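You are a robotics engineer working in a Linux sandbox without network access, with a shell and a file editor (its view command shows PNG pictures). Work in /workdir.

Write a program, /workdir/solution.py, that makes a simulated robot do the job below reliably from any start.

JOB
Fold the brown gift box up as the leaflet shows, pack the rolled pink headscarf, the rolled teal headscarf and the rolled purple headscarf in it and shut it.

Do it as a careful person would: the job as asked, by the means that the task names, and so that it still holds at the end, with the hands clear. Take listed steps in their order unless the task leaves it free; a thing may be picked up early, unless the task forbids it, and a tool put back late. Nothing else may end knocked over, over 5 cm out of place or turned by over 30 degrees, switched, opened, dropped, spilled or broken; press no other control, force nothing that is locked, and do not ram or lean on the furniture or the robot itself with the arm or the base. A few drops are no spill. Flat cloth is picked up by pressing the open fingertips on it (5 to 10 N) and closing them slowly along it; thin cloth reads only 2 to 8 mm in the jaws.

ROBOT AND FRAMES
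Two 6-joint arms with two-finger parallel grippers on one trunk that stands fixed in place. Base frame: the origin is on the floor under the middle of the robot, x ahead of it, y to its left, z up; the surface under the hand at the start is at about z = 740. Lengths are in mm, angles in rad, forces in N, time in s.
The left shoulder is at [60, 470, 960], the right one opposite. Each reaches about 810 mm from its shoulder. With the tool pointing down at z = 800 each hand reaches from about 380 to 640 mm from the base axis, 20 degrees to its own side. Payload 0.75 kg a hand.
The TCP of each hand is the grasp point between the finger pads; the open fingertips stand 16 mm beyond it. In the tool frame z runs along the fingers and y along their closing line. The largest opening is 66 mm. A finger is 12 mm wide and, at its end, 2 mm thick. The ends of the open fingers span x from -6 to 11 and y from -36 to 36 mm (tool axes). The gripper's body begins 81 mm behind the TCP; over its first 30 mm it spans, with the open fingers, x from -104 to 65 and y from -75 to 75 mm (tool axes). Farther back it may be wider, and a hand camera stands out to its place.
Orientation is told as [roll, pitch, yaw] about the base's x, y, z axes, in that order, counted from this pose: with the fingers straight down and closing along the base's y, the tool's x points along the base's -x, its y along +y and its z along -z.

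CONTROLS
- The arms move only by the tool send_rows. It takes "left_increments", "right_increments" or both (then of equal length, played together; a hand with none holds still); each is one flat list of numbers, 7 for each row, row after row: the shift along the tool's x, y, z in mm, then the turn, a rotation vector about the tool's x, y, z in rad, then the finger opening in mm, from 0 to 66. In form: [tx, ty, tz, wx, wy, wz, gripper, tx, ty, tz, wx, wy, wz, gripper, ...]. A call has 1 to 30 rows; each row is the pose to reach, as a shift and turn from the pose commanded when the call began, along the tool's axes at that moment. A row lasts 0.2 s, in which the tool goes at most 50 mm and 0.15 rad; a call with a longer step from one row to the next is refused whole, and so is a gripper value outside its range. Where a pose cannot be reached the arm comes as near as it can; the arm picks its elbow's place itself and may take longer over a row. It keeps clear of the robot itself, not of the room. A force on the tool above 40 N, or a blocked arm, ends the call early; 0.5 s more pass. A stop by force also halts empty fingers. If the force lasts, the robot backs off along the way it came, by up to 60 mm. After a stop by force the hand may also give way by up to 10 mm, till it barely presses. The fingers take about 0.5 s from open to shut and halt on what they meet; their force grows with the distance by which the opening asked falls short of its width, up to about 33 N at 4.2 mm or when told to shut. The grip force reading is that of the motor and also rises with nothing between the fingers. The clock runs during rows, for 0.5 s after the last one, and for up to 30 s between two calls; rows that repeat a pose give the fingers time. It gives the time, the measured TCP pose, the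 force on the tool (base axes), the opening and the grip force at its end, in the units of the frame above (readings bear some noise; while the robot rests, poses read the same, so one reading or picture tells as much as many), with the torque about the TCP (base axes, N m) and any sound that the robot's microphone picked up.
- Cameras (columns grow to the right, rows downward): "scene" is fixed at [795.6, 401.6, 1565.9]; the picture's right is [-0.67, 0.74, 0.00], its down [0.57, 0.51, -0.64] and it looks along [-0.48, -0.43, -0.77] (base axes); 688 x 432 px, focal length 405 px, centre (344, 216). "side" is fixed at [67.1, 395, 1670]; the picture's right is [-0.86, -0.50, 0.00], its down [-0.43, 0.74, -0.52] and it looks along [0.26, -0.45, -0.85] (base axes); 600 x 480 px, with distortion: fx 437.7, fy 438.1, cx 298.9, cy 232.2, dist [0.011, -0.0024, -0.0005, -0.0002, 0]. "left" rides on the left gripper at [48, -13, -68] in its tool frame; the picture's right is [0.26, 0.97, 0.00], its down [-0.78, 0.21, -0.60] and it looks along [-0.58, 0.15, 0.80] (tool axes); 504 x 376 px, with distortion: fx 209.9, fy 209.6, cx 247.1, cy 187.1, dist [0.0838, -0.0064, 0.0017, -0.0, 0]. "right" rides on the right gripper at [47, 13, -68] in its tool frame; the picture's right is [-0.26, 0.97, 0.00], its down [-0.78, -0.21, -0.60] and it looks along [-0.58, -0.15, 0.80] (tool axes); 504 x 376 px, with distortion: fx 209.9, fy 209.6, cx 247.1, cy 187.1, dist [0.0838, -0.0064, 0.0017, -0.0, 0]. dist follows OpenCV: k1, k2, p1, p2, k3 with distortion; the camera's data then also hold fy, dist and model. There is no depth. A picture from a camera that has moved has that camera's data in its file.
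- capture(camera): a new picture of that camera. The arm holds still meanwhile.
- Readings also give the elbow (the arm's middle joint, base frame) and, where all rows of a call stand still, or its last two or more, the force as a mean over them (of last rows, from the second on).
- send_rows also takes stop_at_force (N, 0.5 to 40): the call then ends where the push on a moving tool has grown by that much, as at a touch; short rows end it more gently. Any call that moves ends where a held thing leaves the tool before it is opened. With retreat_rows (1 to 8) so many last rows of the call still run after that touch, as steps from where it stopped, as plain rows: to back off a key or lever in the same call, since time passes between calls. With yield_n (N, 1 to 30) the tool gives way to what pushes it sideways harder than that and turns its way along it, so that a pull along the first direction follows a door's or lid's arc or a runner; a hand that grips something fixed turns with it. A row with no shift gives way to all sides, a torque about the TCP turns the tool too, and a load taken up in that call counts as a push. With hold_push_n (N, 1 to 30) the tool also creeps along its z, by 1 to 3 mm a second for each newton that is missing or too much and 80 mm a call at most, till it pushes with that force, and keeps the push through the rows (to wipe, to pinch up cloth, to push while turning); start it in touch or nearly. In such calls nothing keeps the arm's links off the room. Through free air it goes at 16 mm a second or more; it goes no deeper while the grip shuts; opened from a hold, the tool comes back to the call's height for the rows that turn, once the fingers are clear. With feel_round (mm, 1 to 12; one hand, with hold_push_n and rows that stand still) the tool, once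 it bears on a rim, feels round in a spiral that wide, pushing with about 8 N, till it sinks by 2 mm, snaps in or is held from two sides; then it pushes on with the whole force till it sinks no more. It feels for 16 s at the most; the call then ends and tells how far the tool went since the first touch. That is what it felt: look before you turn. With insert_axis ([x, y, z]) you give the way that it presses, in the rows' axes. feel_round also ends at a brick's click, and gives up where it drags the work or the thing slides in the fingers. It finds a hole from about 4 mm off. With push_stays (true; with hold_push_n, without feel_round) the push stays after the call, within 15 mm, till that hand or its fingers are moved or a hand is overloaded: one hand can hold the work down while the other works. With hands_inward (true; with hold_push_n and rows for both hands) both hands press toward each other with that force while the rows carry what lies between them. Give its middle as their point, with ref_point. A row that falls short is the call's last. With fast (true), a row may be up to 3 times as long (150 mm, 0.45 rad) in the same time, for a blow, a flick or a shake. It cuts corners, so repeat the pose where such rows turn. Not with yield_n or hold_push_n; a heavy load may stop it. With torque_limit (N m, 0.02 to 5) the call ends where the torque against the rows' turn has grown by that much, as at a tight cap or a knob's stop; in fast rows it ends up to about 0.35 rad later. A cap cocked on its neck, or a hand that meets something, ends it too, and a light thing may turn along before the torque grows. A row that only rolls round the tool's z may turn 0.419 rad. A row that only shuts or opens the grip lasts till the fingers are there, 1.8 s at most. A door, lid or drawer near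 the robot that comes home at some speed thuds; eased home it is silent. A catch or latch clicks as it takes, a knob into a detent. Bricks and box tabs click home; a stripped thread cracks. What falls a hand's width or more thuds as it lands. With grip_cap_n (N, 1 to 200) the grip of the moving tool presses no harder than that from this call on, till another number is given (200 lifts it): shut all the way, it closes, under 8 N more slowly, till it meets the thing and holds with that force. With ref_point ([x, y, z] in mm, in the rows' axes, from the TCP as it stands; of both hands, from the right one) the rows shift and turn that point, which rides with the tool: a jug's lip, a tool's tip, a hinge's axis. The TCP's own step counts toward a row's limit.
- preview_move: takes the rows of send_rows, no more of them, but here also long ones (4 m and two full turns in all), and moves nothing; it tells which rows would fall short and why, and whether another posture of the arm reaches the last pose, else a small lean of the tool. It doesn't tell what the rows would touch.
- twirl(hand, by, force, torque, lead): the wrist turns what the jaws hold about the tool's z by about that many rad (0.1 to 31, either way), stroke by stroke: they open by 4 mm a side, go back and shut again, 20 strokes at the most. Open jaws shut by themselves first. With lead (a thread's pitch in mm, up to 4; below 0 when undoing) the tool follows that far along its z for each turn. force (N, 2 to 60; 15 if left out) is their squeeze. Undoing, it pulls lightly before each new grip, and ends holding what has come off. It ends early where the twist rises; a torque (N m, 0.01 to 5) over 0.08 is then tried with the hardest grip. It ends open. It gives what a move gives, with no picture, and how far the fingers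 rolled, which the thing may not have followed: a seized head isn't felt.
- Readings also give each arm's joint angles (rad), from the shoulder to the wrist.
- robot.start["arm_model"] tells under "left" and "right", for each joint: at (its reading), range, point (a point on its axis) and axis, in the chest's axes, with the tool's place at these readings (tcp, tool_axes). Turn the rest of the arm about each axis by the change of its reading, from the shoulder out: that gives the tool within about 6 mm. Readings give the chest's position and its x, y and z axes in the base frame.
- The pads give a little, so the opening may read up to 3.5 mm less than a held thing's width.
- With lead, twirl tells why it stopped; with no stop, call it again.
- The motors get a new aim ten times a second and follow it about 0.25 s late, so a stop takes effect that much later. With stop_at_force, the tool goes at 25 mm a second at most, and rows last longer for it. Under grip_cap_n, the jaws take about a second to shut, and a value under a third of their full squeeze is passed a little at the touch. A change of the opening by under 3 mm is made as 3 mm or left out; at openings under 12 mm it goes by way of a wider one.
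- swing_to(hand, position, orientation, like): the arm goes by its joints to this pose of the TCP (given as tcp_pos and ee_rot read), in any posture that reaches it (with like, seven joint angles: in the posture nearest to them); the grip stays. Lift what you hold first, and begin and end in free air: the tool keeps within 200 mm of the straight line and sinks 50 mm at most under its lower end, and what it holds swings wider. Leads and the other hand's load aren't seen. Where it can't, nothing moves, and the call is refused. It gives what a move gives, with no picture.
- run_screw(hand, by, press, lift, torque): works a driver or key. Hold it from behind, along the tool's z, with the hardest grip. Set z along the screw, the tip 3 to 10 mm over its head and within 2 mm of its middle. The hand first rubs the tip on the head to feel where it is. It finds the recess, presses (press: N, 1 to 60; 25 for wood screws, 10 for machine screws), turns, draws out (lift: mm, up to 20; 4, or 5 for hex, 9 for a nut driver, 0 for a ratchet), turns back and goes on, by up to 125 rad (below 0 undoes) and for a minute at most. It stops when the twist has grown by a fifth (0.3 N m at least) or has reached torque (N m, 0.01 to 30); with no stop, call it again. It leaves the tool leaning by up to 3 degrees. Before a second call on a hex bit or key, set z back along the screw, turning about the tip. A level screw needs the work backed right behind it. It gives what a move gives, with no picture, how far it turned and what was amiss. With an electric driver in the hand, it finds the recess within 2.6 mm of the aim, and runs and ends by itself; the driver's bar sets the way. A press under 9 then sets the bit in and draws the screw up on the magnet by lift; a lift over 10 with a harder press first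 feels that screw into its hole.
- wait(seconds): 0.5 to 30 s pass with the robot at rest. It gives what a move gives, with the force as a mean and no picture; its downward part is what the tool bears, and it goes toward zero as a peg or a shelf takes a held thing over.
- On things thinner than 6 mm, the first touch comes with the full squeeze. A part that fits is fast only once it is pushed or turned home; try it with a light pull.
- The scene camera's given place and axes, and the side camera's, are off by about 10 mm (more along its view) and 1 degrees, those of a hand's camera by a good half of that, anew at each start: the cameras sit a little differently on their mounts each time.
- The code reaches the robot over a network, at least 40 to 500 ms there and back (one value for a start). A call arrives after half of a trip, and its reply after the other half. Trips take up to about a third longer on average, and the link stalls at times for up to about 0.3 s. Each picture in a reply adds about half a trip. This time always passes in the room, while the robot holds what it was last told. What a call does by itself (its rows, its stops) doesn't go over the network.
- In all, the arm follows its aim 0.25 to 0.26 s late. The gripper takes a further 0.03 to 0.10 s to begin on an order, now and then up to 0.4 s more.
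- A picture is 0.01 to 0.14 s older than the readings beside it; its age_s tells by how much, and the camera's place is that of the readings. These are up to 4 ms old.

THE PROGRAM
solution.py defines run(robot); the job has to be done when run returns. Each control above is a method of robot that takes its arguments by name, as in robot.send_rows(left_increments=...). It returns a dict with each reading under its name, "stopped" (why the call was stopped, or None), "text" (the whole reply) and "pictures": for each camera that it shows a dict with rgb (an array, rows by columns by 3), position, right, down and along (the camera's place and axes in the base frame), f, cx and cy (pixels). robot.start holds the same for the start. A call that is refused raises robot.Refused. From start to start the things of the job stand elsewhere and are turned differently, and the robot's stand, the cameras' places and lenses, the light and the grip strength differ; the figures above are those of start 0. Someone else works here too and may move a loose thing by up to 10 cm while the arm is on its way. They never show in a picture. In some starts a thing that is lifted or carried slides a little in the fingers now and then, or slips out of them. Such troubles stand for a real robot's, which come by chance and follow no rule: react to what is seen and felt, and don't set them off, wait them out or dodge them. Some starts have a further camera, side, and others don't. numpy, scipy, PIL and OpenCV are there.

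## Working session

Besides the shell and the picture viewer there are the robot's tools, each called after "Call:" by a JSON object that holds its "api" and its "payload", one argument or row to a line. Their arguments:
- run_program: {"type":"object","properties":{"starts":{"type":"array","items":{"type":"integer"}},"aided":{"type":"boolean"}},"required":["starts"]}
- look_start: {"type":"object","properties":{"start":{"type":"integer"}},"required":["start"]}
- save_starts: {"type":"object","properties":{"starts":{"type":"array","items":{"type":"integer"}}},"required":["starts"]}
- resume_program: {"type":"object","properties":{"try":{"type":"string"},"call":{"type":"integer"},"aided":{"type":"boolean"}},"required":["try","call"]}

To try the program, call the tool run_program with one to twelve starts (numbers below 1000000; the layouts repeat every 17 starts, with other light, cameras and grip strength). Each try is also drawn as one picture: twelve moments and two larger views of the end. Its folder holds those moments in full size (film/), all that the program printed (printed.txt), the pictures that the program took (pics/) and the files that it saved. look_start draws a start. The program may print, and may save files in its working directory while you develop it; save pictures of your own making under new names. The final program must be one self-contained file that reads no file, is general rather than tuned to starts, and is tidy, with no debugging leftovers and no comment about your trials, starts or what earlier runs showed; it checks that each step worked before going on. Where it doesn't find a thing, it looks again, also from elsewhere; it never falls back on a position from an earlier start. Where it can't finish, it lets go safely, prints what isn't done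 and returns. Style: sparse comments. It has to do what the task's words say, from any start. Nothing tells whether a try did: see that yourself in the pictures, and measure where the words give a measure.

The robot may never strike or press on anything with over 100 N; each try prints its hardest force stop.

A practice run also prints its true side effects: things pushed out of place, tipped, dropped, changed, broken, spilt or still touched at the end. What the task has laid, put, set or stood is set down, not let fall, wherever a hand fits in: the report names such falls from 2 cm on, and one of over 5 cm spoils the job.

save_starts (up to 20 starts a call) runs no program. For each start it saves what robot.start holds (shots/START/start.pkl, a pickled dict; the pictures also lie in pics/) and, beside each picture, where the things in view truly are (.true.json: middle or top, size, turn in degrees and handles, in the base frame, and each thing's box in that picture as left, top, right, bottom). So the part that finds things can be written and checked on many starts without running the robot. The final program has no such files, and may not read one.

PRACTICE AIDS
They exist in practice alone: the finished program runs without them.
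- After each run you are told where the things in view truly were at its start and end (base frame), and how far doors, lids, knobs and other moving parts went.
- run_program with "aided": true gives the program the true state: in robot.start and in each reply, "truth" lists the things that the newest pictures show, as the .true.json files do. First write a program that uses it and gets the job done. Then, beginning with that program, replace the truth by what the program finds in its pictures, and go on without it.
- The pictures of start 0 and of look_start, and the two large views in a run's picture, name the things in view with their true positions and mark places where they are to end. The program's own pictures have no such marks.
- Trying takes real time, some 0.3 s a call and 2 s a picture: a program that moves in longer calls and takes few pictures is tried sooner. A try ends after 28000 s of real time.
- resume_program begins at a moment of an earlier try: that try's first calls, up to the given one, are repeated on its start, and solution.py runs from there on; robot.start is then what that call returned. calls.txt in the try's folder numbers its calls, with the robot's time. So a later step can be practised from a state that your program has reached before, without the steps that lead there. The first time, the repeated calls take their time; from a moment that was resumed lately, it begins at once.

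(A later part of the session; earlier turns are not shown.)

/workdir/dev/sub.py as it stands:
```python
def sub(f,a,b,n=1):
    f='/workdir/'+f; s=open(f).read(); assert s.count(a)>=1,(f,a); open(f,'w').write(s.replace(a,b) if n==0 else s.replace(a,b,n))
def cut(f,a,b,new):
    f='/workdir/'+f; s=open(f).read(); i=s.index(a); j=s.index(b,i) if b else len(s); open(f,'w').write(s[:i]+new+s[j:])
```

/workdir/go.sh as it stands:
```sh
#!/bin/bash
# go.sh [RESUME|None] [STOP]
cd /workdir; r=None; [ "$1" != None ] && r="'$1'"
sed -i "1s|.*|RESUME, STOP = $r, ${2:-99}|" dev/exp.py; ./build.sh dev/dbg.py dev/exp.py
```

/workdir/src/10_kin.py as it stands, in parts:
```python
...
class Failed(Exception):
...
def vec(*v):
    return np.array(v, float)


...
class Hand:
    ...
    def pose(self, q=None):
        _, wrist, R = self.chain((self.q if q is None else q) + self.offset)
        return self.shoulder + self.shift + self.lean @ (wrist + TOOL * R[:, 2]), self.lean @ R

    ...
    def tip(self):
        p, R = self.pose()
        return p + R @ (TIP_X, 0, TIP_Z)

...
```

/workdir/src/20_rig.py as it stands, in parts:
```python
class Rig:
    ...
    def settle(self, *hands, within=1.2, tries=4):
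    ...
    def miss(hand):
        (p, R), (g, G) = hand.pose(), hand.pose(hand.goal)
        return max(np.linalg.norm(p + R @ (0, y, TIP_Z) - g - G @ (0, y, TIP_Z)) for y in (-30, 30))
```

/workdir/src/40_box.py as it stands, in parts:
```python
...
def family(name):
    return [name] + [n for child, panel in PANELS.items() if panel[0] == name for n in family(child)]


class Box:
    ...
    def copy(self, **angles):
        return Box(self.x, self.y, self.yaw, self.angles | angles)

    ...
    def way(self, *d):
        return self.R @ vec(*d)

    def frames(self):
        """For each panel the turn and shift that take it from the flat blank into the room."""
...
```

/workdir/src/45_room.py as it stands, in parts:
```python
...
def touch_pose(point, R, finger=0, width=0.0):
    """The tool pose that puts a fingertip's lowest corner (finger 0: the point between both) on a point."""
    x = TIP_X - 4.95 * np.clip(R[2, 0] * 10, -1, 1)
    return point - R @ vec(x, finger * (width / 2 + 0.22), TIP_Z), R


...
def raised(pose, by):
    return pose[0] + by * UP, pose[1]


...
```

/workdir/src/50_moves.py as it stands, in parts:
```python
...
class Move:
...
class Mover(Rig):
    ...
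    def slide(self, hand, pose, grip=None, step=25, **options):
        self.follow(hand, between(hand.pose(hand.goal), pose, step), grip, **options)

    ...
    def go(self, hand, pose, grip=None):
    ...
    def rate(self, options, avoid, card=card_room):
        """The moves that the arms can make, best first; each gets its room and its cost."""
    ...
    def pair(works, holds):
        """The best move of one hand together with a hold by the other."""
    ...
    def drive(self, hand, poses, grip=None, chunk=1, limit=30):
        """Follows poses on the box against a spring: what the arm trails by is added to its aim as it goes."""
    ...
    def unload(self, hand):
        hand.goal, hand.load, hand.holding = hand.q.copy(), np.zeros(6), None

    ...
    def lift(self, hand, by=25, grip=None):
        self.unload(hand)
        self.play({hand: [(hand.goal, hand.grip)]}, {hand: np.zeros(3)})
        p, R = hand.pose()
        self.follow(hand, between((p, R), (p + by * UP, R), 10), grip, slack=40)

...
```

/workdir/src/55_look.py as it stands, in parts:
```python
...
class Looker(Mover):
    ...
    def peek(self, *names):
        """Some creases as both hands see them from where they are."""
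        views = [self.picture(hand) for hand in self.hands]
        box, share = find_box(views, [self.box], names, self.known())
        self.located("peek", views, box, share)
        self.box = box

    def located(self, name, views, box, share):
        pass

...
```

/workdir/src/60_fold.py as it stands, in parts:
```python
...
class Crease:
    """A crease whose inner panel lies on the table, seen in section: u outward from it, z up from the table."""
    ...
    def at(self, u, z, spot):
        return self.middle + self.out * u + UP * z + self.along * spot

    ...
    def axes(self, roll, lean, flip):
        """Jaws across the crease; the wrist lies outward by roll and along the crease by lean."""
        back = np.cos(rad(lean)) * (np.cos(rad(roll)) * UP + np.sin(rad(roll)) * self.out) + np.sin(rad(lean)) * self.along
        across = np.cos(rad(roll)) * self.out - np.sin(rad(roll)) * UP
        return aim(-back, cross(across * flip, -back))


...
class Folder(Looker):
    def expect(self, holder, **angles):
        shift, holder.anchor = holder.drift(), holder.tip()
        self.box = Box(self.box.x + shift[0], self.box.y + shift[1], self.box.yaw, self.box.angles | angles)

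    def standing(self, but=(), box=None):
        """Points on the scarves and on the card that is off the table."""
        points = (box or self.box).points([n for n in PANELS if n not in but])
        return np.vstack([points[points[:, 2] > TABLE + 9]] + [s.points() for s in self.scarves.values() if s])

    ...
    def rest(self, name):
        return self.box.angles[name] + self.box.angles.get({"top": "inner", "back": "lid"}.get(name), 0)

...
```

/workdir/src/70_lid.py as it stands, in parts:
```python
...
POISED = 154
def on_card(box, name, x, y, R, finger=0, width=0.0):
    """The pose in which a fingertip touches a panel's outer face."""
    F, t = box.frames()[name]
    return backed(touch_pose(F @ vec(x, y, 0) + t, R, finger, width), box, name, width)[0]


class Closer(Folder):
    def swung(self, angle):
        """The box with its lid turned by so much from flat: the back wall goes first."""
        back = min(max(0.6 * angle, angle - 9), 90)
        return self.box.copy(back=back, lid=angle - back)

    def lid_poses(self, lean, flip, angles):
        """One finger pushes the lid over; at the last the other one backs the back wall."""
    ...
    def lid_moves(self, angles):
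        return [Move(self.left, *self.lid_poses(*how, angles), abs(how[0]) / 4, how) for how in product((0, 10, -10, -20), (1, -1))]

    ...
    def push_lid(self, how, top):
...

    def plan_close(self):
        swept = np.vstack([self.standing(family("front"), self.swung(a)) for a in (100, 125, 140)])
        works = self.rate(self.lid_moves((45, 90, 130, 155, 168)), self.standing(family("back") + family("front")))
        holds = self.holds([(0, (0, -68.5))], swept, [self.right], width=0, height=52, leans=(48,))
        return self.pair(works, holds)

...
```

```bash
cd /workdir && tail -40 runs/050_start1/printed.txt | cut -c1-400; ls runs/050_start1 | head -50; ls runs/047*
```

```text
  992 put w41.2/0 g12 F[-0.1  0.9  3.3] [394.0, -65.0] -2.0  {}
 L1013 base 3v 0.62 [-4.  -0.   0.5] {}  err [-0.4  0.9 -0.1] 
MARK s13 1014
  1025 grasp teal right [0, 0, 1] w41.2/0 g13 F[ 1.4 -1.3  0.2] [390.0, -65.0] -2.0  {}
  1034 carried w41.2/0 g13 F[ 2.6  2.1 -0.3] [390.0, -65.0] -2.0  {}
  1041 put w41.2/0 g12 F[-3.4 -3.4  8.8] [390.0, -65.0] -2.0  {}
 L1061 base 3v 0.65 [1.4 0.2 0.1] {}  err [ 0.   0.9 -0.1] 
MARK s14 1062
  1072 grasp purple right [0, 0, -1] w41.2/0 g12 F[1.5 0.9 0.2] [391.0, -65.0] -2.0  {}
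  1079 carried w41.2/0 g12 F[ 0.8  1.2 -0.4] [391.0, -65.0] -2.0  {}
  1082 put w41.2/0 g12 F[-1.6 -2.   4.4] [391.0, -65.0] -2.0  {}
 L1102 base 3v 0.63 [-0.  -0.3  0. ] {}  err [-0.6  0.4 -0.1] 
MARK s15 1103
  1109 close 10 (0, 1) [-0.   0.7 -0.7] w0.0/0 g26 F[-0.2  0.7 16.2] [392.0, -64.0] -2.0  {}
 L1124 peek 2v 0.53 [-1.1 -3.3 -0.3] {'back': 91, 'lid': 62, 'flap': 48}  err [-2.   0.1  0.1] {'back ear+': (80, 90)}
  1142 bent L[ 3.6  6.2 -2.5] m2.0 w0.0/0 g26 F[ -1.6 -11.1   5.6] [393.0, -69.0] -2.0  {'flap': 81.2, 'back': 85.0, 'lid': 73.4}
  TROUBLE 1148 ['stops so far: 2, the hardest at 41 N', 'stopped in row 1 (right hand): the force on the tool passed its limit at 40 N (the readings are from after the stop); the commanded pose is now the me']
shutting the lid: stopped in row 1 (right hand): the force on the tool passed its limit at 40 N (the readings are from after the stop); the commanded pose is now the measured one
 L1167 lid 3v 0.57 [4.2 1.4 0.6] {'back': 52, 'lid': 49}  err [-0.8  0.5  0.2] {'back ear+': (85, 90)}
  1175 close 10 (0, 1) [-0.   0.7 -0.7] w0.0/0 g26 F[-0.1  3.  17. ] [395.0, -66.0] -1.0 1 {'back ear+': 86.1}
 L1187 peek 2v 0.22 [  0.6 -38.9  -2.4] {'back': 88, 'lid': 47, 'flap': 22}  err [ -1.  -13.7  -2.4] {'back': (88, 67), 'lid': (47, 59), 'flap': (22, 49), 'back ear+': (85, 98), 'back ear-': (84, 99)}
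  1206 bent L[ 2.1 -1.   0.2] m2.8 w0.0/0 g26 F[0.4 1.1 0.5] [392.0, -175.0] -3.0  {'flap': 121.7, 'lid': 73.2, 'back': 38.3, 'back ear-': 84.8, 'back ear+': 84.8}
  1214 tucked L[-1.6  5.6  2.7] w0.0/0 g25 F[-0.5  0.1  0.2] [392.0, -180.0] -3.0  {'back': 54.1, 'lid': 56.6, 'back ear+': 86.7, 'back ear-': 86.6, 'flap': 69.2}
 L1218 peek 2v 0.23 [ -5.  -52.9   0.3] {'back': 90, 'lid': 24, 'flap': 92}  err [ -3.2 -21.   -1.3] {'back': (90, 54), 'lid': (24, 55), 'flap': (92, 69), 'wing+': (94, 88)}
 L1223 peek 2v 0.15 [ -7.6 -36.9  12. ] {'back': 88, 'lid': 46, 'flap': 9, 'wing+': 95}  err [ -8.3 -39.8  10.4] {'back': (88, 63), 'lid': (46, 51), 'flap': (9, 69), 'wing+': (95, 88)}
  1240 bent L[ 1.7 -0.9  0.3] m3.8 w0.0/0 g26 F[-0.9 -1.  -0.7] [385.0, -261.0] 8.0  {'flap': 122.5, 'lid': 64.5, 'back': 45.0, 'back ear+': 85.7, 'back ear-': 85.6}
shutting the lid: the flap is out of reach
 L1256 lid 3v 0.50 [  1.9 -74.6  -1.2] {'back': 40, 'lid': 51, 'flap': 70, 'wing-': 64}  err [-1.4 -0.7 -0.2] {'wing-': (64, 89)}
 L1287 lid 3v 0.63 [  2.6 -13.   -1.9] {'back': 40, 'lid': 51, 'flap': 72}  err [-0.8 -1.2 -0.1] 
shutting the lid: no room for both hands
 L1298 lid 3v 0.59 [-0.1 -0.2  0. ] {'lid': 51}  err [-0.9 -1.3 -0.1] 
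shutting the lid: no room for both hands
 L1309 lid 3v 0.60 [ 0.3 -0.5 -0.2] {'lid': 51}  err [-0.6 -2.  -0.3] 
shutting the lid: no room for both hands
 L1320 lid 3v 0.66 [ 0.1 -0.3  0.4] {'lid': 51, 'wing-': 64}  err [-0.5 -2.3  0.2] {'wing-': (64, 89)}
shutting the lid: no room for both hands
 L1331 lid 3v 0.64 [-0.4  0.3 -0.2] {'lid': 51}  err [-0.9 -2.   0. ] {'wing-': (62, 89)}
shutting the lid: no room for both hands
 L1342 lid 3v 0.65 [ 0.3  0.9 -0. ] {'lid': 50}  err [-0.6 -1.1 -0. ] {'wing-': (62, 89)}
GIVE UP shutting the lid shutting the lid failed
calls.txt
con0182.pkl
con0189.pkl
con0216.pkl
con0257.pkl
con0297.pkl
con0336.pkl
con0396.pkl
con0437.pkl
con0490.pkl
con0496.pkl
con0521.pkl
con0557.pkl
con0676.pkl
con0728.pkl
con0735.pkl
con0766.pkl
con0817.pkl
con0865.pkl
con1106.pkl
con1170.pkl
film
film.png
loc0213.pkl
loc0253.pkl
loc0293.pkl
loc0331.pkl
loc0367.pkl
loc0417.pkl
loc0434.pkl
loc0455.pkl
loc0485.pkl
loc0518.pkl
loc0538.pkl
loc0554.pkl
loc0648.pkl
loc0695.pkl
loc0723.pkl
loc0762.pkl
loc0783.pkl
loc0812.pkl
loc0835.pkl
loc0861.pkl
loc0893.pkl
loc0917.pkl
loc0950.pkl
loc1013.pkl
loc1061.pkl
loc1102.pkl
loc1124.pkl
calls.txt
film
film.png
loc1336.pkl
log.txt
pics
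printed.txt
s16.pkl
solution.py
```

```bash
cd /workdir && sed -n '/^110[0-9] /,/^1190 /p' runs/050_start1/log.txt | awk '$1>=1104 && $1<=1190' | cut -c1-200; cat runs/047_start4/printed.txt | cut -c1-250
```

```text
1104 t2060 l tip[316.7 -18.9 888.4] m4.3 o23 F[ 0.3 -1.  -2.4] w66.1 g0 q5=1.15 | r tip[ 389.3 -132.6  817.9] m336.0 o10 F[-2.  -1.2  2.3] w0.0 g26 q5=0.74 
1105 t2061 l tip[316.7 -18.9 888.4] m4.3 o23 F[ 0.3  0.3 -0.5] w66.1 g0 q5=1.15 | r tip[ 389.5 -133.5  819.7] m1.6 o18 F[ 0.3  0.9 -1.8] w0.0 g26 q5=0.75 
1107 t2063 l tip[316.7 -18.9 888.4] m4.3 o23 F[ 0.1 -0.9 -1. ] w66.1 g0 q5=1.15 | r tip[ 388.8 -132.9  795.3] m25.5 o7 F[-2.5 -1.   3.7] w0.0 g26 q5=0.73 
1108 t2064 l tip[316.7 -18.9 888.4] m4.3 o23 F[ 0.  -1.  -0.7] w66.1 g0 q5=1.15 | r tip[ 389.1 -132.7  794.5] m2.3 o17 F[-0.2  0.7 16.2] w0.0 g26 q5=0.74 
1110 t2070 l tip[402.5 191.4 837.7] m245.5 o4 F[0.8 0.2 1. ] w6.4 g0 q5=0.95 | r tip[ 388.2 -132.4  794.5] m2.7 o17 F[-0.8  0.1 15.4] w0.0 g26 q5=0.74 
1111 t2072 l tip[400.8 145.  837.6] m46.8 o9 F[-2.6  1.7  1.4] w6.4 g0 q5=0.88 | r tip[ 388.2 -132.4  794.5] m2.7 o17 F[-1.7  0.  15.7] w0.0 g26 q5=0.74 
1112 t2074 l tip[396.8 112.9 869.8] m45.4 o20 F[-0.2  0.7 -1.5] w6.4 g0 q5=0.83 | r tip[ 388.2 -131.9  794.7] m2.7 o19 F[ 0.1 -0.8 16.9] w0.0 g26 q5=0.74 
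1113 t2075 l tip[396.6  60.9 893.4] m57.0 o10 F[-3.1  2.3  0.6] w6.4 g0 q5=0.78 | r tip[ 388.7 -131.9  794.7] m2.4 o17 F[-0.9 -1.2 17.5] w0.0 g26 q5=0.74 
1114 t2077 l tip[394.2   6.3 893.3] m54.4 o14 F[-2.5  2.9  0.7] w6.1 g0 q5=0.73 | r tip[ 388.7 -131.9  794.7] m2.4 o20 F[ 1.5 -2.4 18.3] w0.0 g26 q5=0.74 
1115 t2078 l tip[392.3  -7.1 886.5] m15.4 o14 F[-2.6  3.6  0.6] w6.1 g0 q5=0.71 | r tip[ 388.5 -132.   794.5] m2.6 o19 F[ 0.8 -2.  18.4] w0.0 g26 q5=0.74 
1116 t2079 l tip[395.7  -4.1 832.1] m58.2 o5 F[0.3 0.1 3.1] w66.1 g1 q5=0.65 | r tip[ 388.8 -131.8  794.7] m2.3 o20 F[ 0.1 -2.7 18.8] w0.0 g26 q5=0.74 
1117 t2081 l tip[395.1  -5.4 807.1] m25.0 o7 F[-1.7  3.   3.8] w66.1 g0 q5=0.66 | r tip[ 388.7 -131.9  794.7] m2.4 o17 F[-1.2 -1.4 18.7] w0.0 g26 q5=0.74 
1118 t2082 l tip[394.9  -4.5 804.2] m2.2 o1 F[ 1.2 -1.   2.7] w66.1 g1 q5=0.65 | r tip[ 388.8 -131.8  794.7] m2.3 o19 F[ 0.6 -3.1 18.2] w0.0 g26 q5=0.74 
1119 t2083 l tip[394.6  -4.4 804.1] m1.9 o1 F[ 0.7 -0.6  3.5] w66.1 g0 q5=0.65 | r tip[ 388.3 -131.8  795.2] m0.7 o11 F[-1.4 -3.4  2.5] w0.0 g26 q5=0.74 
1120 t2084 l tip[394.6  -4.4 804.1] m1.9 o1 F[ 0.7 -0.6  3.8] w66.1 g1 q5=0.65 | r tip[ 388.5 -132.8  802.5] m8.0 o17 F[-0.2  0.4 -1.5] w0.0 g26 q5=0.74 
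1121 t2086 l tip[393.9  -3.7 802.3] m0.4 o3 F[1.6 0.3 4.3] w66.1 g1 q5=0.65 | r tip[ 388.1 -182.   859.2] m75.3 o11 F[ 1.6  1.3 -1.5] w0.0 g26 q5=0.85 
1122 t2088 l tip[394.6 -12.4 796.6] m11.8 o11 F[-1.8  4.7  3.4] w52.2 g0 q5=0.68 | r tip[ 388.1 -182.   859.2] m2.4 o11 F[ 2.4  1.6 -1.2] w0.0 g26 q5=0.85 
1125 t2090 l tip[393.8 -12.4 795.6] m3.4 o12 F[-2.3  3.9  2.9] w52.2 g0 q5=0.68 | r tip[ 385.6 -158.3  858.8] m24.6 o10 F[-2.7 -1.3  1.1] w0.0 g26 q5=0.81 
1126 t2091 l tip[393.8 -12.4 795.6] m3.4 o12 F[-2.1  5.4  2.5] w52.2 g0 q5=0.68 | r tip[ 388.2 -160.2  861.7] m1.7 o18 F[-1.3  0.2 -2. ] w0.0 g25 q5=0.81 
1127 t2093 l tip[394.3 -12.9 796.2] m2.7 o11 F[-1.8  3.5  2.6] w52.2 g0 q5=0.68 | r tip[ 387.8 -140.6  846.3] m23.8 o9 F[-1.8 -2.5  1. ] w0.0 g26 q5=0.78 
1128 t2094 l tip[393.7 -16.1 794.3] m3.4 o19 F[-0.9  3.9  2.2] w52.2 g0 q5=0.68 | r tip[ 387.7 -138.   841.1] m5.7 o10 F[-2.  -2.9  1. ] w0.0 g26 q5=0.76 
1129 t2094 l tip[390.5 -19.9 795.3] m3.6 o29 F[ 0.7  1.2 -0.6] w52.2 g0 q5=0.68 | r tip[ 387.3 -138.1  841.7] m1.9 o9 F[0.3 0.1 0.2] w0.0 g26 q5=0.78 
1130 t2095 l tip[389.2 -20.4 797. ] m4.2 o25 F[ 1.4 -1.9 -1.5] w52.2 g0 q5=0.68 | r tip[ 388.4 -138.4  842.2] m2.1 o13 F[ 2.9  1.3 -0.6] w0.0 g26 q5=0.77 
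1131 t2096 l tip[389.8 -20.2 796.9] m3.5 o27 F[-0.8  1.5 -1.3] w52.5 g1 q5=0.68 | r tip[ 386.9 -133.7  836.7] m7.2 o9 F[-1.6 -1.9  2.6] w0.0 g25 q5=0.75 
1132 t2097 l tip[390.8 -20.5 797. ] m2.9 o28 F[ 0.3  0.6 -0.4] w52.2 g0 q5=0.68 | r tip[ 385.6 -134.8  836.9] m3.1 o9 F[-2.1 -0.6  1.4] w0.0 g26 q5=0.76 
1133 t2098 l tip[390.8 -20.5 797. ] m3.0 o27 F[ 0.8 -0.5 -1.8] w52.2 g0 q5=0.68 | r tip[ 386.2 -135.2  836.2] m2.3 o7 F[-2.3 -1.4  2.3] w0.0 g26 q5=0.77 
1134 t2099 l tip[390.7 -20.1 797.6] m2.7 o30 F[ 0.4  3.6 -2.1] w52.5 g1 q5=0.68 | r tip[ 386.  -130.4  832.6] m7.3 o13 F[-2.8 -4.4  2.4] w0.0 g27 q5=0.76 
1135 t2100 l tip[390.6 -21.1 797. ] m3.4 o21 F[ 2.3  1.9 -0.5] w52.5 g1 q5=0.67 | r tip[ 387.8 -131.8  831.9] m1.4 o10 F[ 1.4 -1.8  0.8] w0.0 g26 q5=0.75 
1136 t2101 l tip[390.2 -18.7 796.4] m2.9 o30 F[-1.3  7.3 -1.8] w53.1 g3 q5=0.68 | r tip[ 388.5 -128.4  831.3] m4.8 o16 F[-4.4 -7.4  3.5] w0.0 g26 q5=0.75 
1137 t2102 l tip[391.2 -18.9 796.9] m2.0 o28 F[-1.   6.4 -1.8] w53.4 g4 q5=0.68 | r tip[ 389.8 -128.7  831.2] m2.7 o9 F[ 1.4 -4.5  3.3] w0.0 g26 q5=0.74 
1138 t2103 l tip[391.3 -19.1 797. ] m1.8 o28 F[ 0.7  5.5 -3.8] w53.4 g4 q5=0.68 | r tip[ 386.7 -129.3  830.5] m2.0 o14 F[ 1.  -6.3  3.2] w0.0 g26 q5=0.75 
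1139 t2104 l tip[393.8 -18.1 796.9] m1.4 o34 F[ 1.2  7.4 -3.3] w53.9 g5 q5=0.68 | r tip[ 389.5 -128.1  828.5] m2.6 o23 F[ -2.5 -11.2   4.9] w0.0 g26 q5=0.74 
1140 t2105 l tip[393.8 -18.1 796.9] m1.4 o36 F[ 2.8  7.3 -1. ] w53.4 g4 q5=0.68 | r tip[ 390.3 -127.7  828.4] m2.8 o23 F[ -1.3 -11.8   5.7] w0.0 g26 q5=0.74 
1141 t2106 l tip[393.8 -18.3 797. ] m1.1 o36 F[ 3.6  6.2 -2.5] w53.4 g4 q5=0.68 | r tip[ 389.8 -127.7  827.4] m2.0 o23 F[ -1.6 -11.1   5.6] w0.0 g26 q5=0.74 
1143 t2107 l tip[392.7 -16.8 796.6] m2.2 o37 F[-2.3 11.6  0.4] w53.4 g4 q5=0.69 | r tip[ 390.1 -127.8  821.9] m5.8 o19 F[ 2.2 -8.5  4.1] w0.0 g25 q5=0.74 
1144 t2108 l tip[392.5 -18.1 795.3] m1.9 o37 F[-4.3 13.6  1.4] w53.6 g4 q5=0.74 | r tip[ 389.6 -129.2  816.7] m4.2 o16 F[  0.2 -10.8   7.5] w0.0 g25 q5=0.74 
1145 t2109 l tip[392.8 -18.4 794.9] m1.1 o37 F[-5.6 16.5  2.4] w53.9 g6 q5=0.75 | r tip[ 390.1 -128.6  817.3] m4.5 o18 F[ -2.1 -14.1  13.3] w0.0 g26 q5=0.74 
1146 t2110 l tip[393.  -18.1 794.8] m1.5 o44 F[1.1 9.8 2.2] w53.9 g5 q5=0.75 | r tip[ 389.7 -128.8  817.1] m3.9 o22 F[ -1.  -13.6  15.1] w0.0 g26 q5=0.74 
1147 t2110 l tip[393.5 -18.1 794.1] m2.4 o38 F[-6.  17.4  3.5] w53.4 g4 q5=0.79 | r tip[ 390.5 -129.3  816.4] m3.6 o21 F[ -4.9 -16.5  23.3] w0.0 g26 q5=0.75 
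1148 t2112 l tip[395.1 -16.5 795.6] m5.5 o40 F[-0.2  1.4 -0.4] w52.5 g2 q5=0.84 | r tip[ 391.9 -130.9  816.3] m10.5 o30 F[-0.7 -2.3  1.1] w0.0 g4 q5=0.75 stopped in row 1 (right hand): the force on th
1149 t2113 l tip[394.7 -16.4 793.4] m2.3 o2 F[0.7 0.6 3.6] w52.5 g1 q5=0.84 | r tip[ 392.2 -131.1  816.1] m10.4 o31 F[ 0.8 -1.9  0.2] w0.0 g0 q5=0.75 
1150 t2114 l tip[393.9 -15.5 791. ] m4.9 o5 F[ 0.1 -0.5  2.4] w52.5 g1 q5=0.84 | r tip[ 391.4 -132.1  812.1] m4.3 o4 F[-0.3 -0.2  1.4] w0.0 g0 q5=0.75 
1151 t2115 l tip[393.6 -15.4 788.9] m2.2 o2 F[ 1.1 -0.1  4.2] w52.5 g1 q5=0.84 | r tip[ 390.8 -132.4  810.9] m5.7 o5 F[-0.5  0.4  0.7] w0.0 g0 q5=0.75 
1152 t2116 l tip[393.6 -15.4 788.9] m2.2 o2 F[-0.6 -1.5  4.3] w52.5 g0 q5=0.84 | r tip[ 389.3 -133.3  806.7] m4.8 o5 F[ 0.1 -0.5  1. ] w0.0 g0 q5=0.75 
1153 t2117 l tip[393.6 -15.4 788.9] m2.2 o2 F[ 1.2 -0.7  2.2] w52.5 g1 q5=0.84 | r tip[ 388.3 -133.2  806.7] m5.3 o12 F[ 0.5 -0.5  0.5] w0.0 g0 q5=0.75 
1154 t2119 l tip[393.4 -15.1 787.7] m3.4 o3 F[ 0.5 -0.3  2.7] w52.5 g0 q5=0.84 | r tip[ 389.7 -162.   865.7] m65.9 o14 F[ 2.   1.6 -2.7] w0.0 g0 q5=0.83 
1155 t2120 l tip[393.5 -15.3 788.4] m2.7 o13 F[-1.2 -0.4  1.9] w52.2 g0 q5=0.84 | r tip[ 389.2 -162.2  866. ] m2.6 o14 F[ 2.3  1.5 -1.1] w0.0 g0 q5=0.83 
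1156 t2122 l tip[394.1   1.8 844.8] m59.9 o30 F[ 0.3 -0.2 -1. ] w52.2 g0 q5=0.97 | r tip[ 389.4 -162.1  866.8] m2.7 o13 F[ 2.7  0.2 -2. ] w0.0 g0 q5=0.83 
1157 t2126 l tip[409.   29.7 949.4] m116.8 o25 F[-0.6 -0.2 -1.6] w66.1 g0 q5=1.35 | r tip[ 389.  -162.3  866.6] m2.6 o13 F[ 2.6  1.  -2. ] w0.0 g0 q5=0.83 
1158 t2127 l tip[408.1  27.3 952. ] m1.9 o18 F[-1.7  2.3 -1.8] w66.1 g0 q5=1.36 | r tip[ 389.4 -162.6  867. ] m3.2 o13 F[ 1.7  1.6 -1.1] w0.0 g0 q5=0.83 
1160 t2132 l tip[287.3 371.7 977.9] m406.2 o4 F[ 3.  -0.8  0.8] w66.1 g0 q5=1.32 | r tip[ 388.6 -162.8  866.5] m3.1 o13 F[ 0.4  0.6 -1.2] w0.0 g0 q5=0.83 
1161 t2135 l tip[286.8 371.9 977.3] m4.2 o5 F[ 1.6 -0.7  0.5] w66.1 g0 q5=1.32 | r tip[ 396.8 -147.9  949.6] m84.2 o21 F[ 0.8 -0.2 -1.8] w66.1 g0 q5=1.18 
1162 t2136 l tip[286.8 371.9 977.3] m4.2 o5 F[ 2.1 -0.6  0.3] w66.1 g0 q5=1.32 | r tip[ 398.6 -146.7  951.7] m1.4 o20 F[ 0.3  0.6 -1.1] w66.1 g0 q5=1.18 
1164 t2142 l tip[286.4 372.6 977.2] m4.5 o5 F[ 0.9 -1.2  0.7] w66.1 g0 q5=1.32 | r tip[ 285.8 -371.2  978. ] m292.4 o4 F[1.8 1.3 0.6] w66.1 g0 q5=1.33 
1165 t2146 l tip[309.7 -14.7 945.7] m390.3 o14 F[-1.5  4.4 -1. ] w66.1 g0 q5=1.29 | r tip[ 285.3 -371.4  977.4] m4.3 o5 F[1.3 0.1 0.1] w66.1 g0 q5=1.33 
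1166 t2148 l tip[314.7 -11.  947.7] m4.3 o26 F[-0.9 -0.7 -1.3] w66.1 g0 q5=1.30 | r tip[ 285.3 -371.4  977.4] m4.3 o5 F[2.6 0.8 0.2] w66.1 g0 q5=1.33 
1168 t2158 l tip[314.6 -12.  951.4] m2.5 o22 F[ 0.4 -0.6 -1.5] w66.1 g0 q5=1.30 | r tip[ 394.3 -134.1  817.2] m337.0 o10 F[-1.6 -1.4  0.6] w0.0 g26 q5=0.74 
1169 t2159 l tip[314.6 -12.  951.4] m2.5 o22 F[-0.2 -0.8 -0.8] w66.1 g0 q5=1.30 | r tip[ 391.7 -132.5  819. ] m2.5 o16 F[ 3.   1.2 -1.6] w0.0 g25 q5=0.76 
1171 t2160 l tip[314.8 -12.4 952.1] m2.6 o21 F[-0.5 -1.4 -1. ] w66.1 g0 q5=1.30 | r tip[ 394.8 -133.2  795.5] m25.4 o9 F[-1.4 -0.5  2. ] w0.0 g25 q5=0.73 
1172 t2161 l tip[315.3 -12.1 952.6] m3.4 o21 F[-0.6 -0.7 -0.6] w66.1 g0 q5=1.30 | r tip[ 395.2 -134.7  794.3] m3.6 o14 F[3.9 3.4 9.9] w0.0 g26 q5=0.73 
1173 t2162 l tip[315.3 -12.1 952.6] m3.4 o21 F[ 0.8 -1.1 -0.4] w66.1 g0 q5=1.30 | r tip[ 394.7 -134.9  794. ] m3.6 o24 F[ 6.5  4.4 17.8] w0.0 g26 q5=0.73 
1174 t2164 l tip[315.3 -12.1 952.6] m3.4 o21 F[ 0.5  0.2 -1.3] w66.1 g0 q5=1.30 | r tip[ 394.8 -134.2  794.4] m3.3 o18 F[-0.1  3.  17. ] w0.0 g26 q5=0.73 
1176 t2169 l tip[396.2  38.4 892.2] m117.9 o12 F[-3.3  1.5  0.9] w6.7 g0 q5=0.75 | r tip[ 395.2 -133.4  794.7] m3.1 o18 F[-0.2  2.4 18.4] w0.0 g26 q5=0.73 
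1177 t2171 l tip[394.8  -6.8 890.1] m47.4 o14 F[-2.4  2.4  0.2] w6.7 g0 q5=0.71 | r tip[ 395.2 -133.4  794.7] m3.1 o18 F[-1.5  0.5 18.4] w0.0 g26 q5=0.73 
1178 t2172 l tip[398.   -8.9 889.7] m4.1 o12 F[-2.8  3.2  1.4] w6.7 g0 q5=0.72 | r tip[ 395.2 -133.4  794.7] m3.1 o20 F[ 1.7 -0.6 19.3] w0.0 g26 q5=0.73 
1179 t2174 l tip[398.6  -9.4 848.1] m41.7 o14 F[-4.4  5.8 15.4] w66.1 g1 q5=0.66 | r tip[ 395.  -133.5  794.5] m3.0 o20 F[ 1.5  0.2 17.5] w0.0 g26 q5=0.73 
1180 t2175 l tip[400.1  -8.3 845.5] m17.5 o11 F[-2.9  6.3 12.7] w66.1 g0 q5=0.66 | r tip[ 394.8 -133.5  794.7] m0.4 o11 F[-2.2 -1.2  4.9] w0.0 g26 q5=0.73 
1181 t2176 l tip[400.   -8.  843.7] m15.7 o10 F[-1.1  4.1 11.4] w66.1 g0 q5=0.66 | r tip[ 394.4 -134.6  800.2] m6.1 o19 F[ 0.1  0.5 -1.5] w0.0 g26 q5=0.73 
1182 t2178 l tip[399.9  -6.8 839.1] m11.0 o6 F[-0.9  1.2  8. ] w66.1 g0 q5=0.66 | r tip[ 394.5 -184.7  855.6] m73.6 o13 F[ 3.2  1.2 -1. ] w0.0 g26 q5=0.84 
1183 t2179 l tip[402.2 -16.1 805.1] m31.2 o9 F[-1.2  3.9  5.2] w52.5 g1 q5=0.68 | r tip[ 394.5 -185.6  855.8] m2.1 o13 F[ 2.1  0.4 -1.5] w0.0 g25 q5=0.84 
1184 t2180 l tip[402.1 -17.3 803.9] m8.7 o12 F[-0.4  3.6  9.7] w52.5 g0 q5=0.68 | r tip[ 394.6 -185.6  856.3] m2.3 o12 F[ 2.6  0.7 -1.8] w0.0 g26 q5=0.84 
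1185 t2181 l tip[402.2 -17.4 803.7] m8.9 o17 F[-0.2  4.3 11.3] w52.8 g1 q5=0.68 | r tip[ 394.6 -185.6  856.3] m2.3 o12 F[ 2.4  0.4 -2. ] w0.0 g26 q5=0.84 
1188 t2185 l tip[401.9 -16.3 801.9] m7.4 o16 F[1.8 3.9 9.6] w52.8 g1 q5=0.68 | r tip[ 388.8 -170.8  914.6] m61.6 o18 F[-0.2 -0.5 -1.7] w0.0 g26 q5=0.90 
1189 t2186 l tip[401.7 -16.  800.8] m6.6 o15 F[1.4 3.5 9.3] w52.8 g1 q5=0.68 | r tip[ 393.  -172.3  914.6] m2.4 o14 F[-0.5  0.  -1.2] w0.0 g25 q5=0.89 
1190 t2187 l tip[401.7 -16.  800.8] m6.6 o15 F[2.  3.1 9.4] w52.8 g2 q5=0.68 | r tip[ 390.5 -171.1  916.4] m1.8 o8 F[ 1.2  0.8 -0.1] w0.0 g26 q5=0.91 
  1281 close 10 (0, 1) [-0.   0.7 -0.7] w0.0/0 g19 F[ 0.9 -0.6 20.5] [372.0, -76.0] 5.0  {'back': 35.1}
  1293 140 w66.1/66 g0 F[-0.2 -0.5  3.7] d[ 0.2 -0.8] H[ 4.8 -1.9 20.3] [372.0, -76.0] 5.0  {'lid': 50.4, 'back': 90.5, 'back ear+': 90.0, 'back ear-': 90.0}
  1312 tucked L[-3.5 10.   1.5] w0.0/0 g19 F[ 0.4 -5.1  2.6] [373.0, -80.0] 5.0  {'flap': 92.4, 'back': 86.2, 'lid': 81.6}
  1316 off w53.5/52 g2 F[ 3.  -2.2  5.2] [372.0, -80.0] 5.0  {}
  1322 pressed w0.0/0 g19 F[ 1.3 -0.9  3.7] [372.0, -80.0] 5.0  {'back': 87.4, 'flap': 86.2, 'lid': 93.5}
 L1336 lid 3v [ 2.8 -1.   1.9] {'lid': (91, 94), 'back ear+': (84, 90), 'back ear-': (84, 90)}
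MARK s16 1337
```

View /workdir/runs/047_start4/film.png

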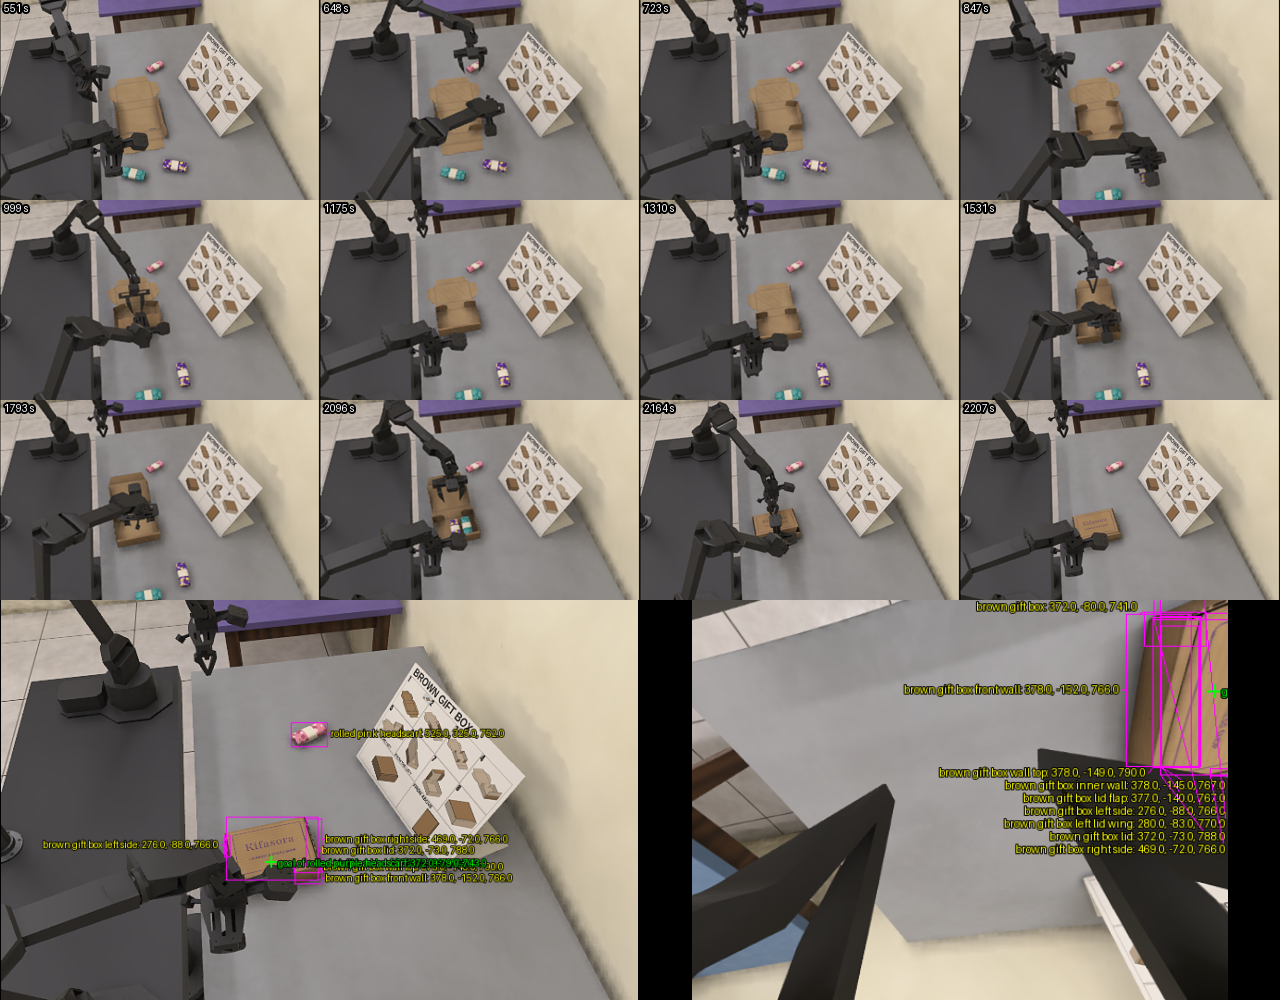

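```bash
cd /workdir && cp -r src backup/src_050
python3 - <<'E'
import sys; sys.path.insert(0,'dev')
from sub import *
cut('src/70_lid.py','    def plan_close(self):',None,'''    def backing_poses(self, lean, flip):
        """For a lid that is bent already: one finger stands the back wall up, and the other takes the lid along."""
        crease = Crease(self.box, "back")
        ways = [(u, 55, 66) for u in np.linspace(110, 2, 14)] + list(np.linspace((2, 55, 66), (2, 33, 52.5), 7)[1:])
        return [touch_pose(crease.at(u, 43, 0), crease.axes(roll, lean, flip), flip, w) for u, roll, w in ways], [w for *_, w in ways]

    def tuck_poses(self, box, lean, flip):
        """The shut fingers' back meets the flap's edge and goes with it to just behind the wall top."""
        R, tips = Crease(box, "front").axes(24, lean, flip), []
        for angle in range(int(box.angles["flap"]), 120, 7):
            F, t = box.copy(flap=angle).frames()["flap"]
            _, y, z = (F @ vec(0, 292.5, 0) + t - box.at(0, 0, 0)) @ box.R
            tips.append((0, y + 1.5, max(z - 17, 57)))
        tips = [tips[0] + vec(0, -16, 3)] + [tip for tip in tips if tip[1] < -58] + [(0, -55.5, 57)]
        return [touch_pose(box.at(*tip), R, -flip, 4.2) for tip in tips]

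    def plan_close(self):
        swept = np.vstack([self.standing(family("front"), self.swung(a)) for a in (100, 125, 140)])
        around = self.standing(family("back") + family("front"))
        works = self.rate(self.lid_moves((45, 90, 130, 168, POISED)), around)
        holds = self.holds([(0, (0, -68.5))], swept, [self.right], width=0, height=52, leans=(48,))
        score, work, hold = self.pair(works, holds)
        tucks = [Move(self.right, self.tuck_poses(self.swung(POISED), *how), 0, abs(how[0]) / 4, how) for how in product((0, 10, -10), (1, -1))]
        other, _, tuck = self.pair([work], self.rate(tucks, around))
        return min(score, other), work, hold, tuck

    def nudge(self, hand, way, step=8):
        p, R = hand.pose()
        self.slide(hand, (p + self.box.way(*way), R), step=step)

    def bring_over(self, how):
        """Takes the lid over until its wings are in the box and hook the back wall up."""
        if self.box.angles["lid"] < 25:
            self.push_lid(how, 100)
            poses, widths = self.lid_poses(*how, [*range(105, 145, 5), 144, 148, 151, POISED])
        else:
            poses, widths = self.backing_poses(*how)
            self.go(self.left, poses[0], widths[0])
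        if not self.drive(self.left, poses, widths, chunk=4, limit=14):
            raise Failed("the lid doesn't come over")

    def tuck(self, how, lowering):
        """The right hand bends the flap in, and the left one bears the lid down until the flap is behind the wall."""
        left, right = self.hands
        left.holding, left.anchor = np.zeros(3), left.tip()
        self.go(right, raised(self.tuck_poses(self.box, *how)[0], 10), 0)
        self.nudge(right, (0, -35, 15), 10)
        self.peek("lid", "flap")
        if not 146 < self.rest("back") < 161:
            raise Failed("the lid isn't where it should be")
        poses = self.tuck_poses(self.box, *how)
        self.slide(right, poses[0], step=10)
        self.settle(right, within=2)
        bent = self.drive(right, poses[1:], chunk=3, limit=14)
        self.debug(f"bent {bent}", right)
        self.expect(left)
        left.holding = None
        if bent:
            self.drive(left, *lowering, chunk=2, limit=18)
            self.box = self.swung(167).copy(flap=92)
        self.debug(f"lowered L{left.force} m{self.miss(left):.1f}", right)
        self.unload(right)
        self.nudge(right, (0, -20, 2))
        self.nudge(right, (0, -45, 40), 10)
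        self.peek("lid", "flap")
        return self.box.angles["flap"] > 76 and self.rest("back") > 162

    def close(self):
        left, right = self.hands
        score, work, hold, tuck = self.plan_close()
        self.hold(hold, 20)
        self.debug(f"close {score:.0f} {work.how} {hold.how[1][:, 0]} {tuck.how}", right)
        self.bring_over(work.how)
        self.debug("over", left)
        self.expect(right)
        poised, lowering = self.lid_poses(*work.how, [POISED] * 2), self.lid_poses(*work.how, range(156, 169, 2))
        self.box = self.swung(POISED)
        self.lift(right, 4)
        self.nudge(right, (0, -50, 10), 10)
        for _ in range(3):
            if self.tuck(tuck.how, lowering):
                break
            left.load = np.zeros(6)
            self.drive(left, *poised, limit=14)
            self.box = self.swung(POISED).copy(flap=min(self.box.angles["flap"], 55))
        else:
            raise Failed("the flap stayed outside")
        poses = [on_card(self.swung(a), "lid", 0, 240, right.pose()[1]) for a in (167, 171, 175, 178, 180, 180.5)]
        self.slide(right, raised(poses[0], 25), step=10)
        self.drive(right, poses, chunk=2, limit=16)
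        self.debug("pressed", right, None, ("scene", "right"))
        self.unload(left)
        self.nudge(left, (0, 60, 50))
        self.lift(right, 15)
        self.nudge(right, (0, -70, 40))
        # Until the lid is seen to stay shut, the hands keep clear of where it would spring to.
        self.seen, self.box = self.box.copy(back=89, lid=91, flap=88).angles, self.box.copy(back=50, lid=52, flap=50)
''')
sub('src/55_look.py','''        self.located("peek", views, box, share)
        self.box = box''','''        self.located("peek", views, box, share)
        if share < 0.35:
            raise Failed("the box isn't as it should be")
        self.box = box''')
E
cat dev/dry.py
```

```text
import sys; sys.path.insert(0,'/workdir/dev')
from data import *
import solution as S, multiprocessing as mp, traceback, io, contextlib
LEAF={0:(646,44,-12),1:(647,-26,-15),2:(707,15,18),3:(743,-24,-2),4:(680,14,13),5:(672,120,13),6:(553,94,4),7:(635,90,-19),8:(636,-150,-15),9:(500,-25,5),10:(590,218,-5),11:(535,60,11),12:(496,-16,-3),13:(629,-53,4),14:(536,-121,18),15:(670,-73,-3),16:(681,-60,-9)}
class Fake:
    class Refused(Exception): pass
    def __init__(s,d): s.start=d; s.r=dict(d,stopped=None,text='',truth=[]); s.n=0
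    def __getattr__(s,n):
        def f(**k): s.n+=1; return s.r
        return f
def note(self,reply):
    for h in self.hands: h.q=h.aimed+h.sag-BAND*h.way-h.load; h.width=max(h.grip,40*h.laden); h.force=np.zeros(3)
    return reply
Rig.note=note; Mover.press=lambda s,h,f: f; Mover.debug=lambda *a,**k: None; Rig.realign=lambda s: None
Hand.drift=lambda s: np.zeros(3)
of=Mover.follow
def follow(s,*a,**k):
    try: of(s,*a,**k)
    except Failed: print('[UNREACH',[f.name+str(f.lineno) for f in traceback.extract_stack()[-4:-1]],']',end=' '); raise
Mover.follow=follow
Looker.picture=lambda s,c: s
def locate(s,name):
    n=len(s.box_views(name))
    if s.box.angles['back']==50: s.box=s.box.copy(**s.seen)
    if n<2: print(f'[{name}: {n} views]',end=' ')
Looker.locate=locate; Looker.peek=lambda s,*n: None; Looker.confirm=lambda s,h: None; _lock=Folder.lock; Folder.lock=lambda s,*a: (_lock(s,*a),setattr(s,"locked",True))
def one(k):
    d,T,_=shot(k); job=Job(Fake(d)); b=T['brown gift box']; job.box=Box(*b['centre'][:2],rad(b['yaw'])); l=LEAF[k%17]; job.leaflet=Leaflet(l[0],l[1],rad(l[2]))
    job.scarves={n:Scarf(*T[f'rolled {n} headscarf']['centre'][:2],rad(T[f'rolled {n} headscarf']['yaw'])) for n in HUES}
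    job.table=(PLAN[...,0]>job.things()[:-1,0].min()-20)&(abs(PLAN[...,1])<600)
    S.find_scarf=lambda v,n: job.scarves[n] and Scarf(**vars(job.scarves[n]))
    out=io.StringIO(); t=time.time()
    od,oc=job.drag,job.carry
    job.drag=lambda tr,av:(print(f'>{tr[-1].x:.0f},{tr[-1].y:.0f},{tr[-1].yaw*57.3:.0f}',end=' '),od(tr,av))
    def carry(n,tg):
        s,a,b=job.plan_carry(n,tg); print(f'{n[:2]}{a.hand.name[0].upper()}{a.how[:2]}{s:.0f}@{b.how.x:.0f},{b.how.y:.0f}'.replace(' ',''),end=' '); oc(n,tg)
    job.carry=carry
    with contextlib.redirect_stdout(out):
        try:
            job.park(*job.hands)
            for st in job.steps():
                if st.plan:
                    a=st.act; st.act=lambda a=a,st=st:(print(f'{st.plan()[0]:.0f}',end=' '),a())
                job.work(st)
        except Exception as e: print('FAIL',st.title,e, '' if isinstance(e,Failed) else traceback.format_exc()[-700:])
    return f'{k:2}: {out.getvalue()} {job.robot.n}c {time.time()-t:.0f}s'
if __name__=='__main__':
    with mp.Pool() as P:
        for o in P.imap(one,[int(a) for a in sys.argv[1:]] or range(17)): print(o,flush=True)
```

```bash
cd /workdir && python3 - <<'E'
import sys; sys.path.insert(0,'dev')
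from sub import *
sub('src/70_lid.py','''        self.go(right, raised(self.tuck_poses(self.box, *how)[0], 10), 0)
        self.nudge(right, (0, -35, 15), 10)
''','''        p, R = self.tuck_poses(self.box, *how)[0]
        self.go(right, (p + self.box.way(0, -30, 20), R), 0)
        self.settle(right, within=3)
''')
sub('src/70_lid.py','''        tucks = [Move(self.right, self.tuck_poses(self.swung(POISED), *how), 0, abs(how[0]) / 4, how) for how in product((0, 10, -10), (1, -1))]
''','''        tucks = []
        for how in product((0, 10, -10), (1, -1)):
            poses = self.tuck_poses(self.swung(POISED), *how)
            tucks.append(Move(self.right, poses + self.press_poses(poses[0][1])[:1], 0, abs(how[0]) / 4, how))
''')
sub('src/70_lid.py','''    def plan_close(self):''','''    def press_poses(self, R):
        return [on_card(self.swung(angle), "lid", 0, 240, R) for angle in (167, 171, 175, 178, 180, 180.5)]

    def plan_close(self):''')
sub('src/70_lid.py','''        poses = [on_card(self.swung(a), "lid", 0, 240, right.pose()[1]) for a in (167, 171, 175, 178, 180, 180.5)]
''','''        poses = self.press_poses(right.pose(right.goal)[1])
''')
E
./go.sh 050_start1/s15.pkl
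```

```text
(no output)
```

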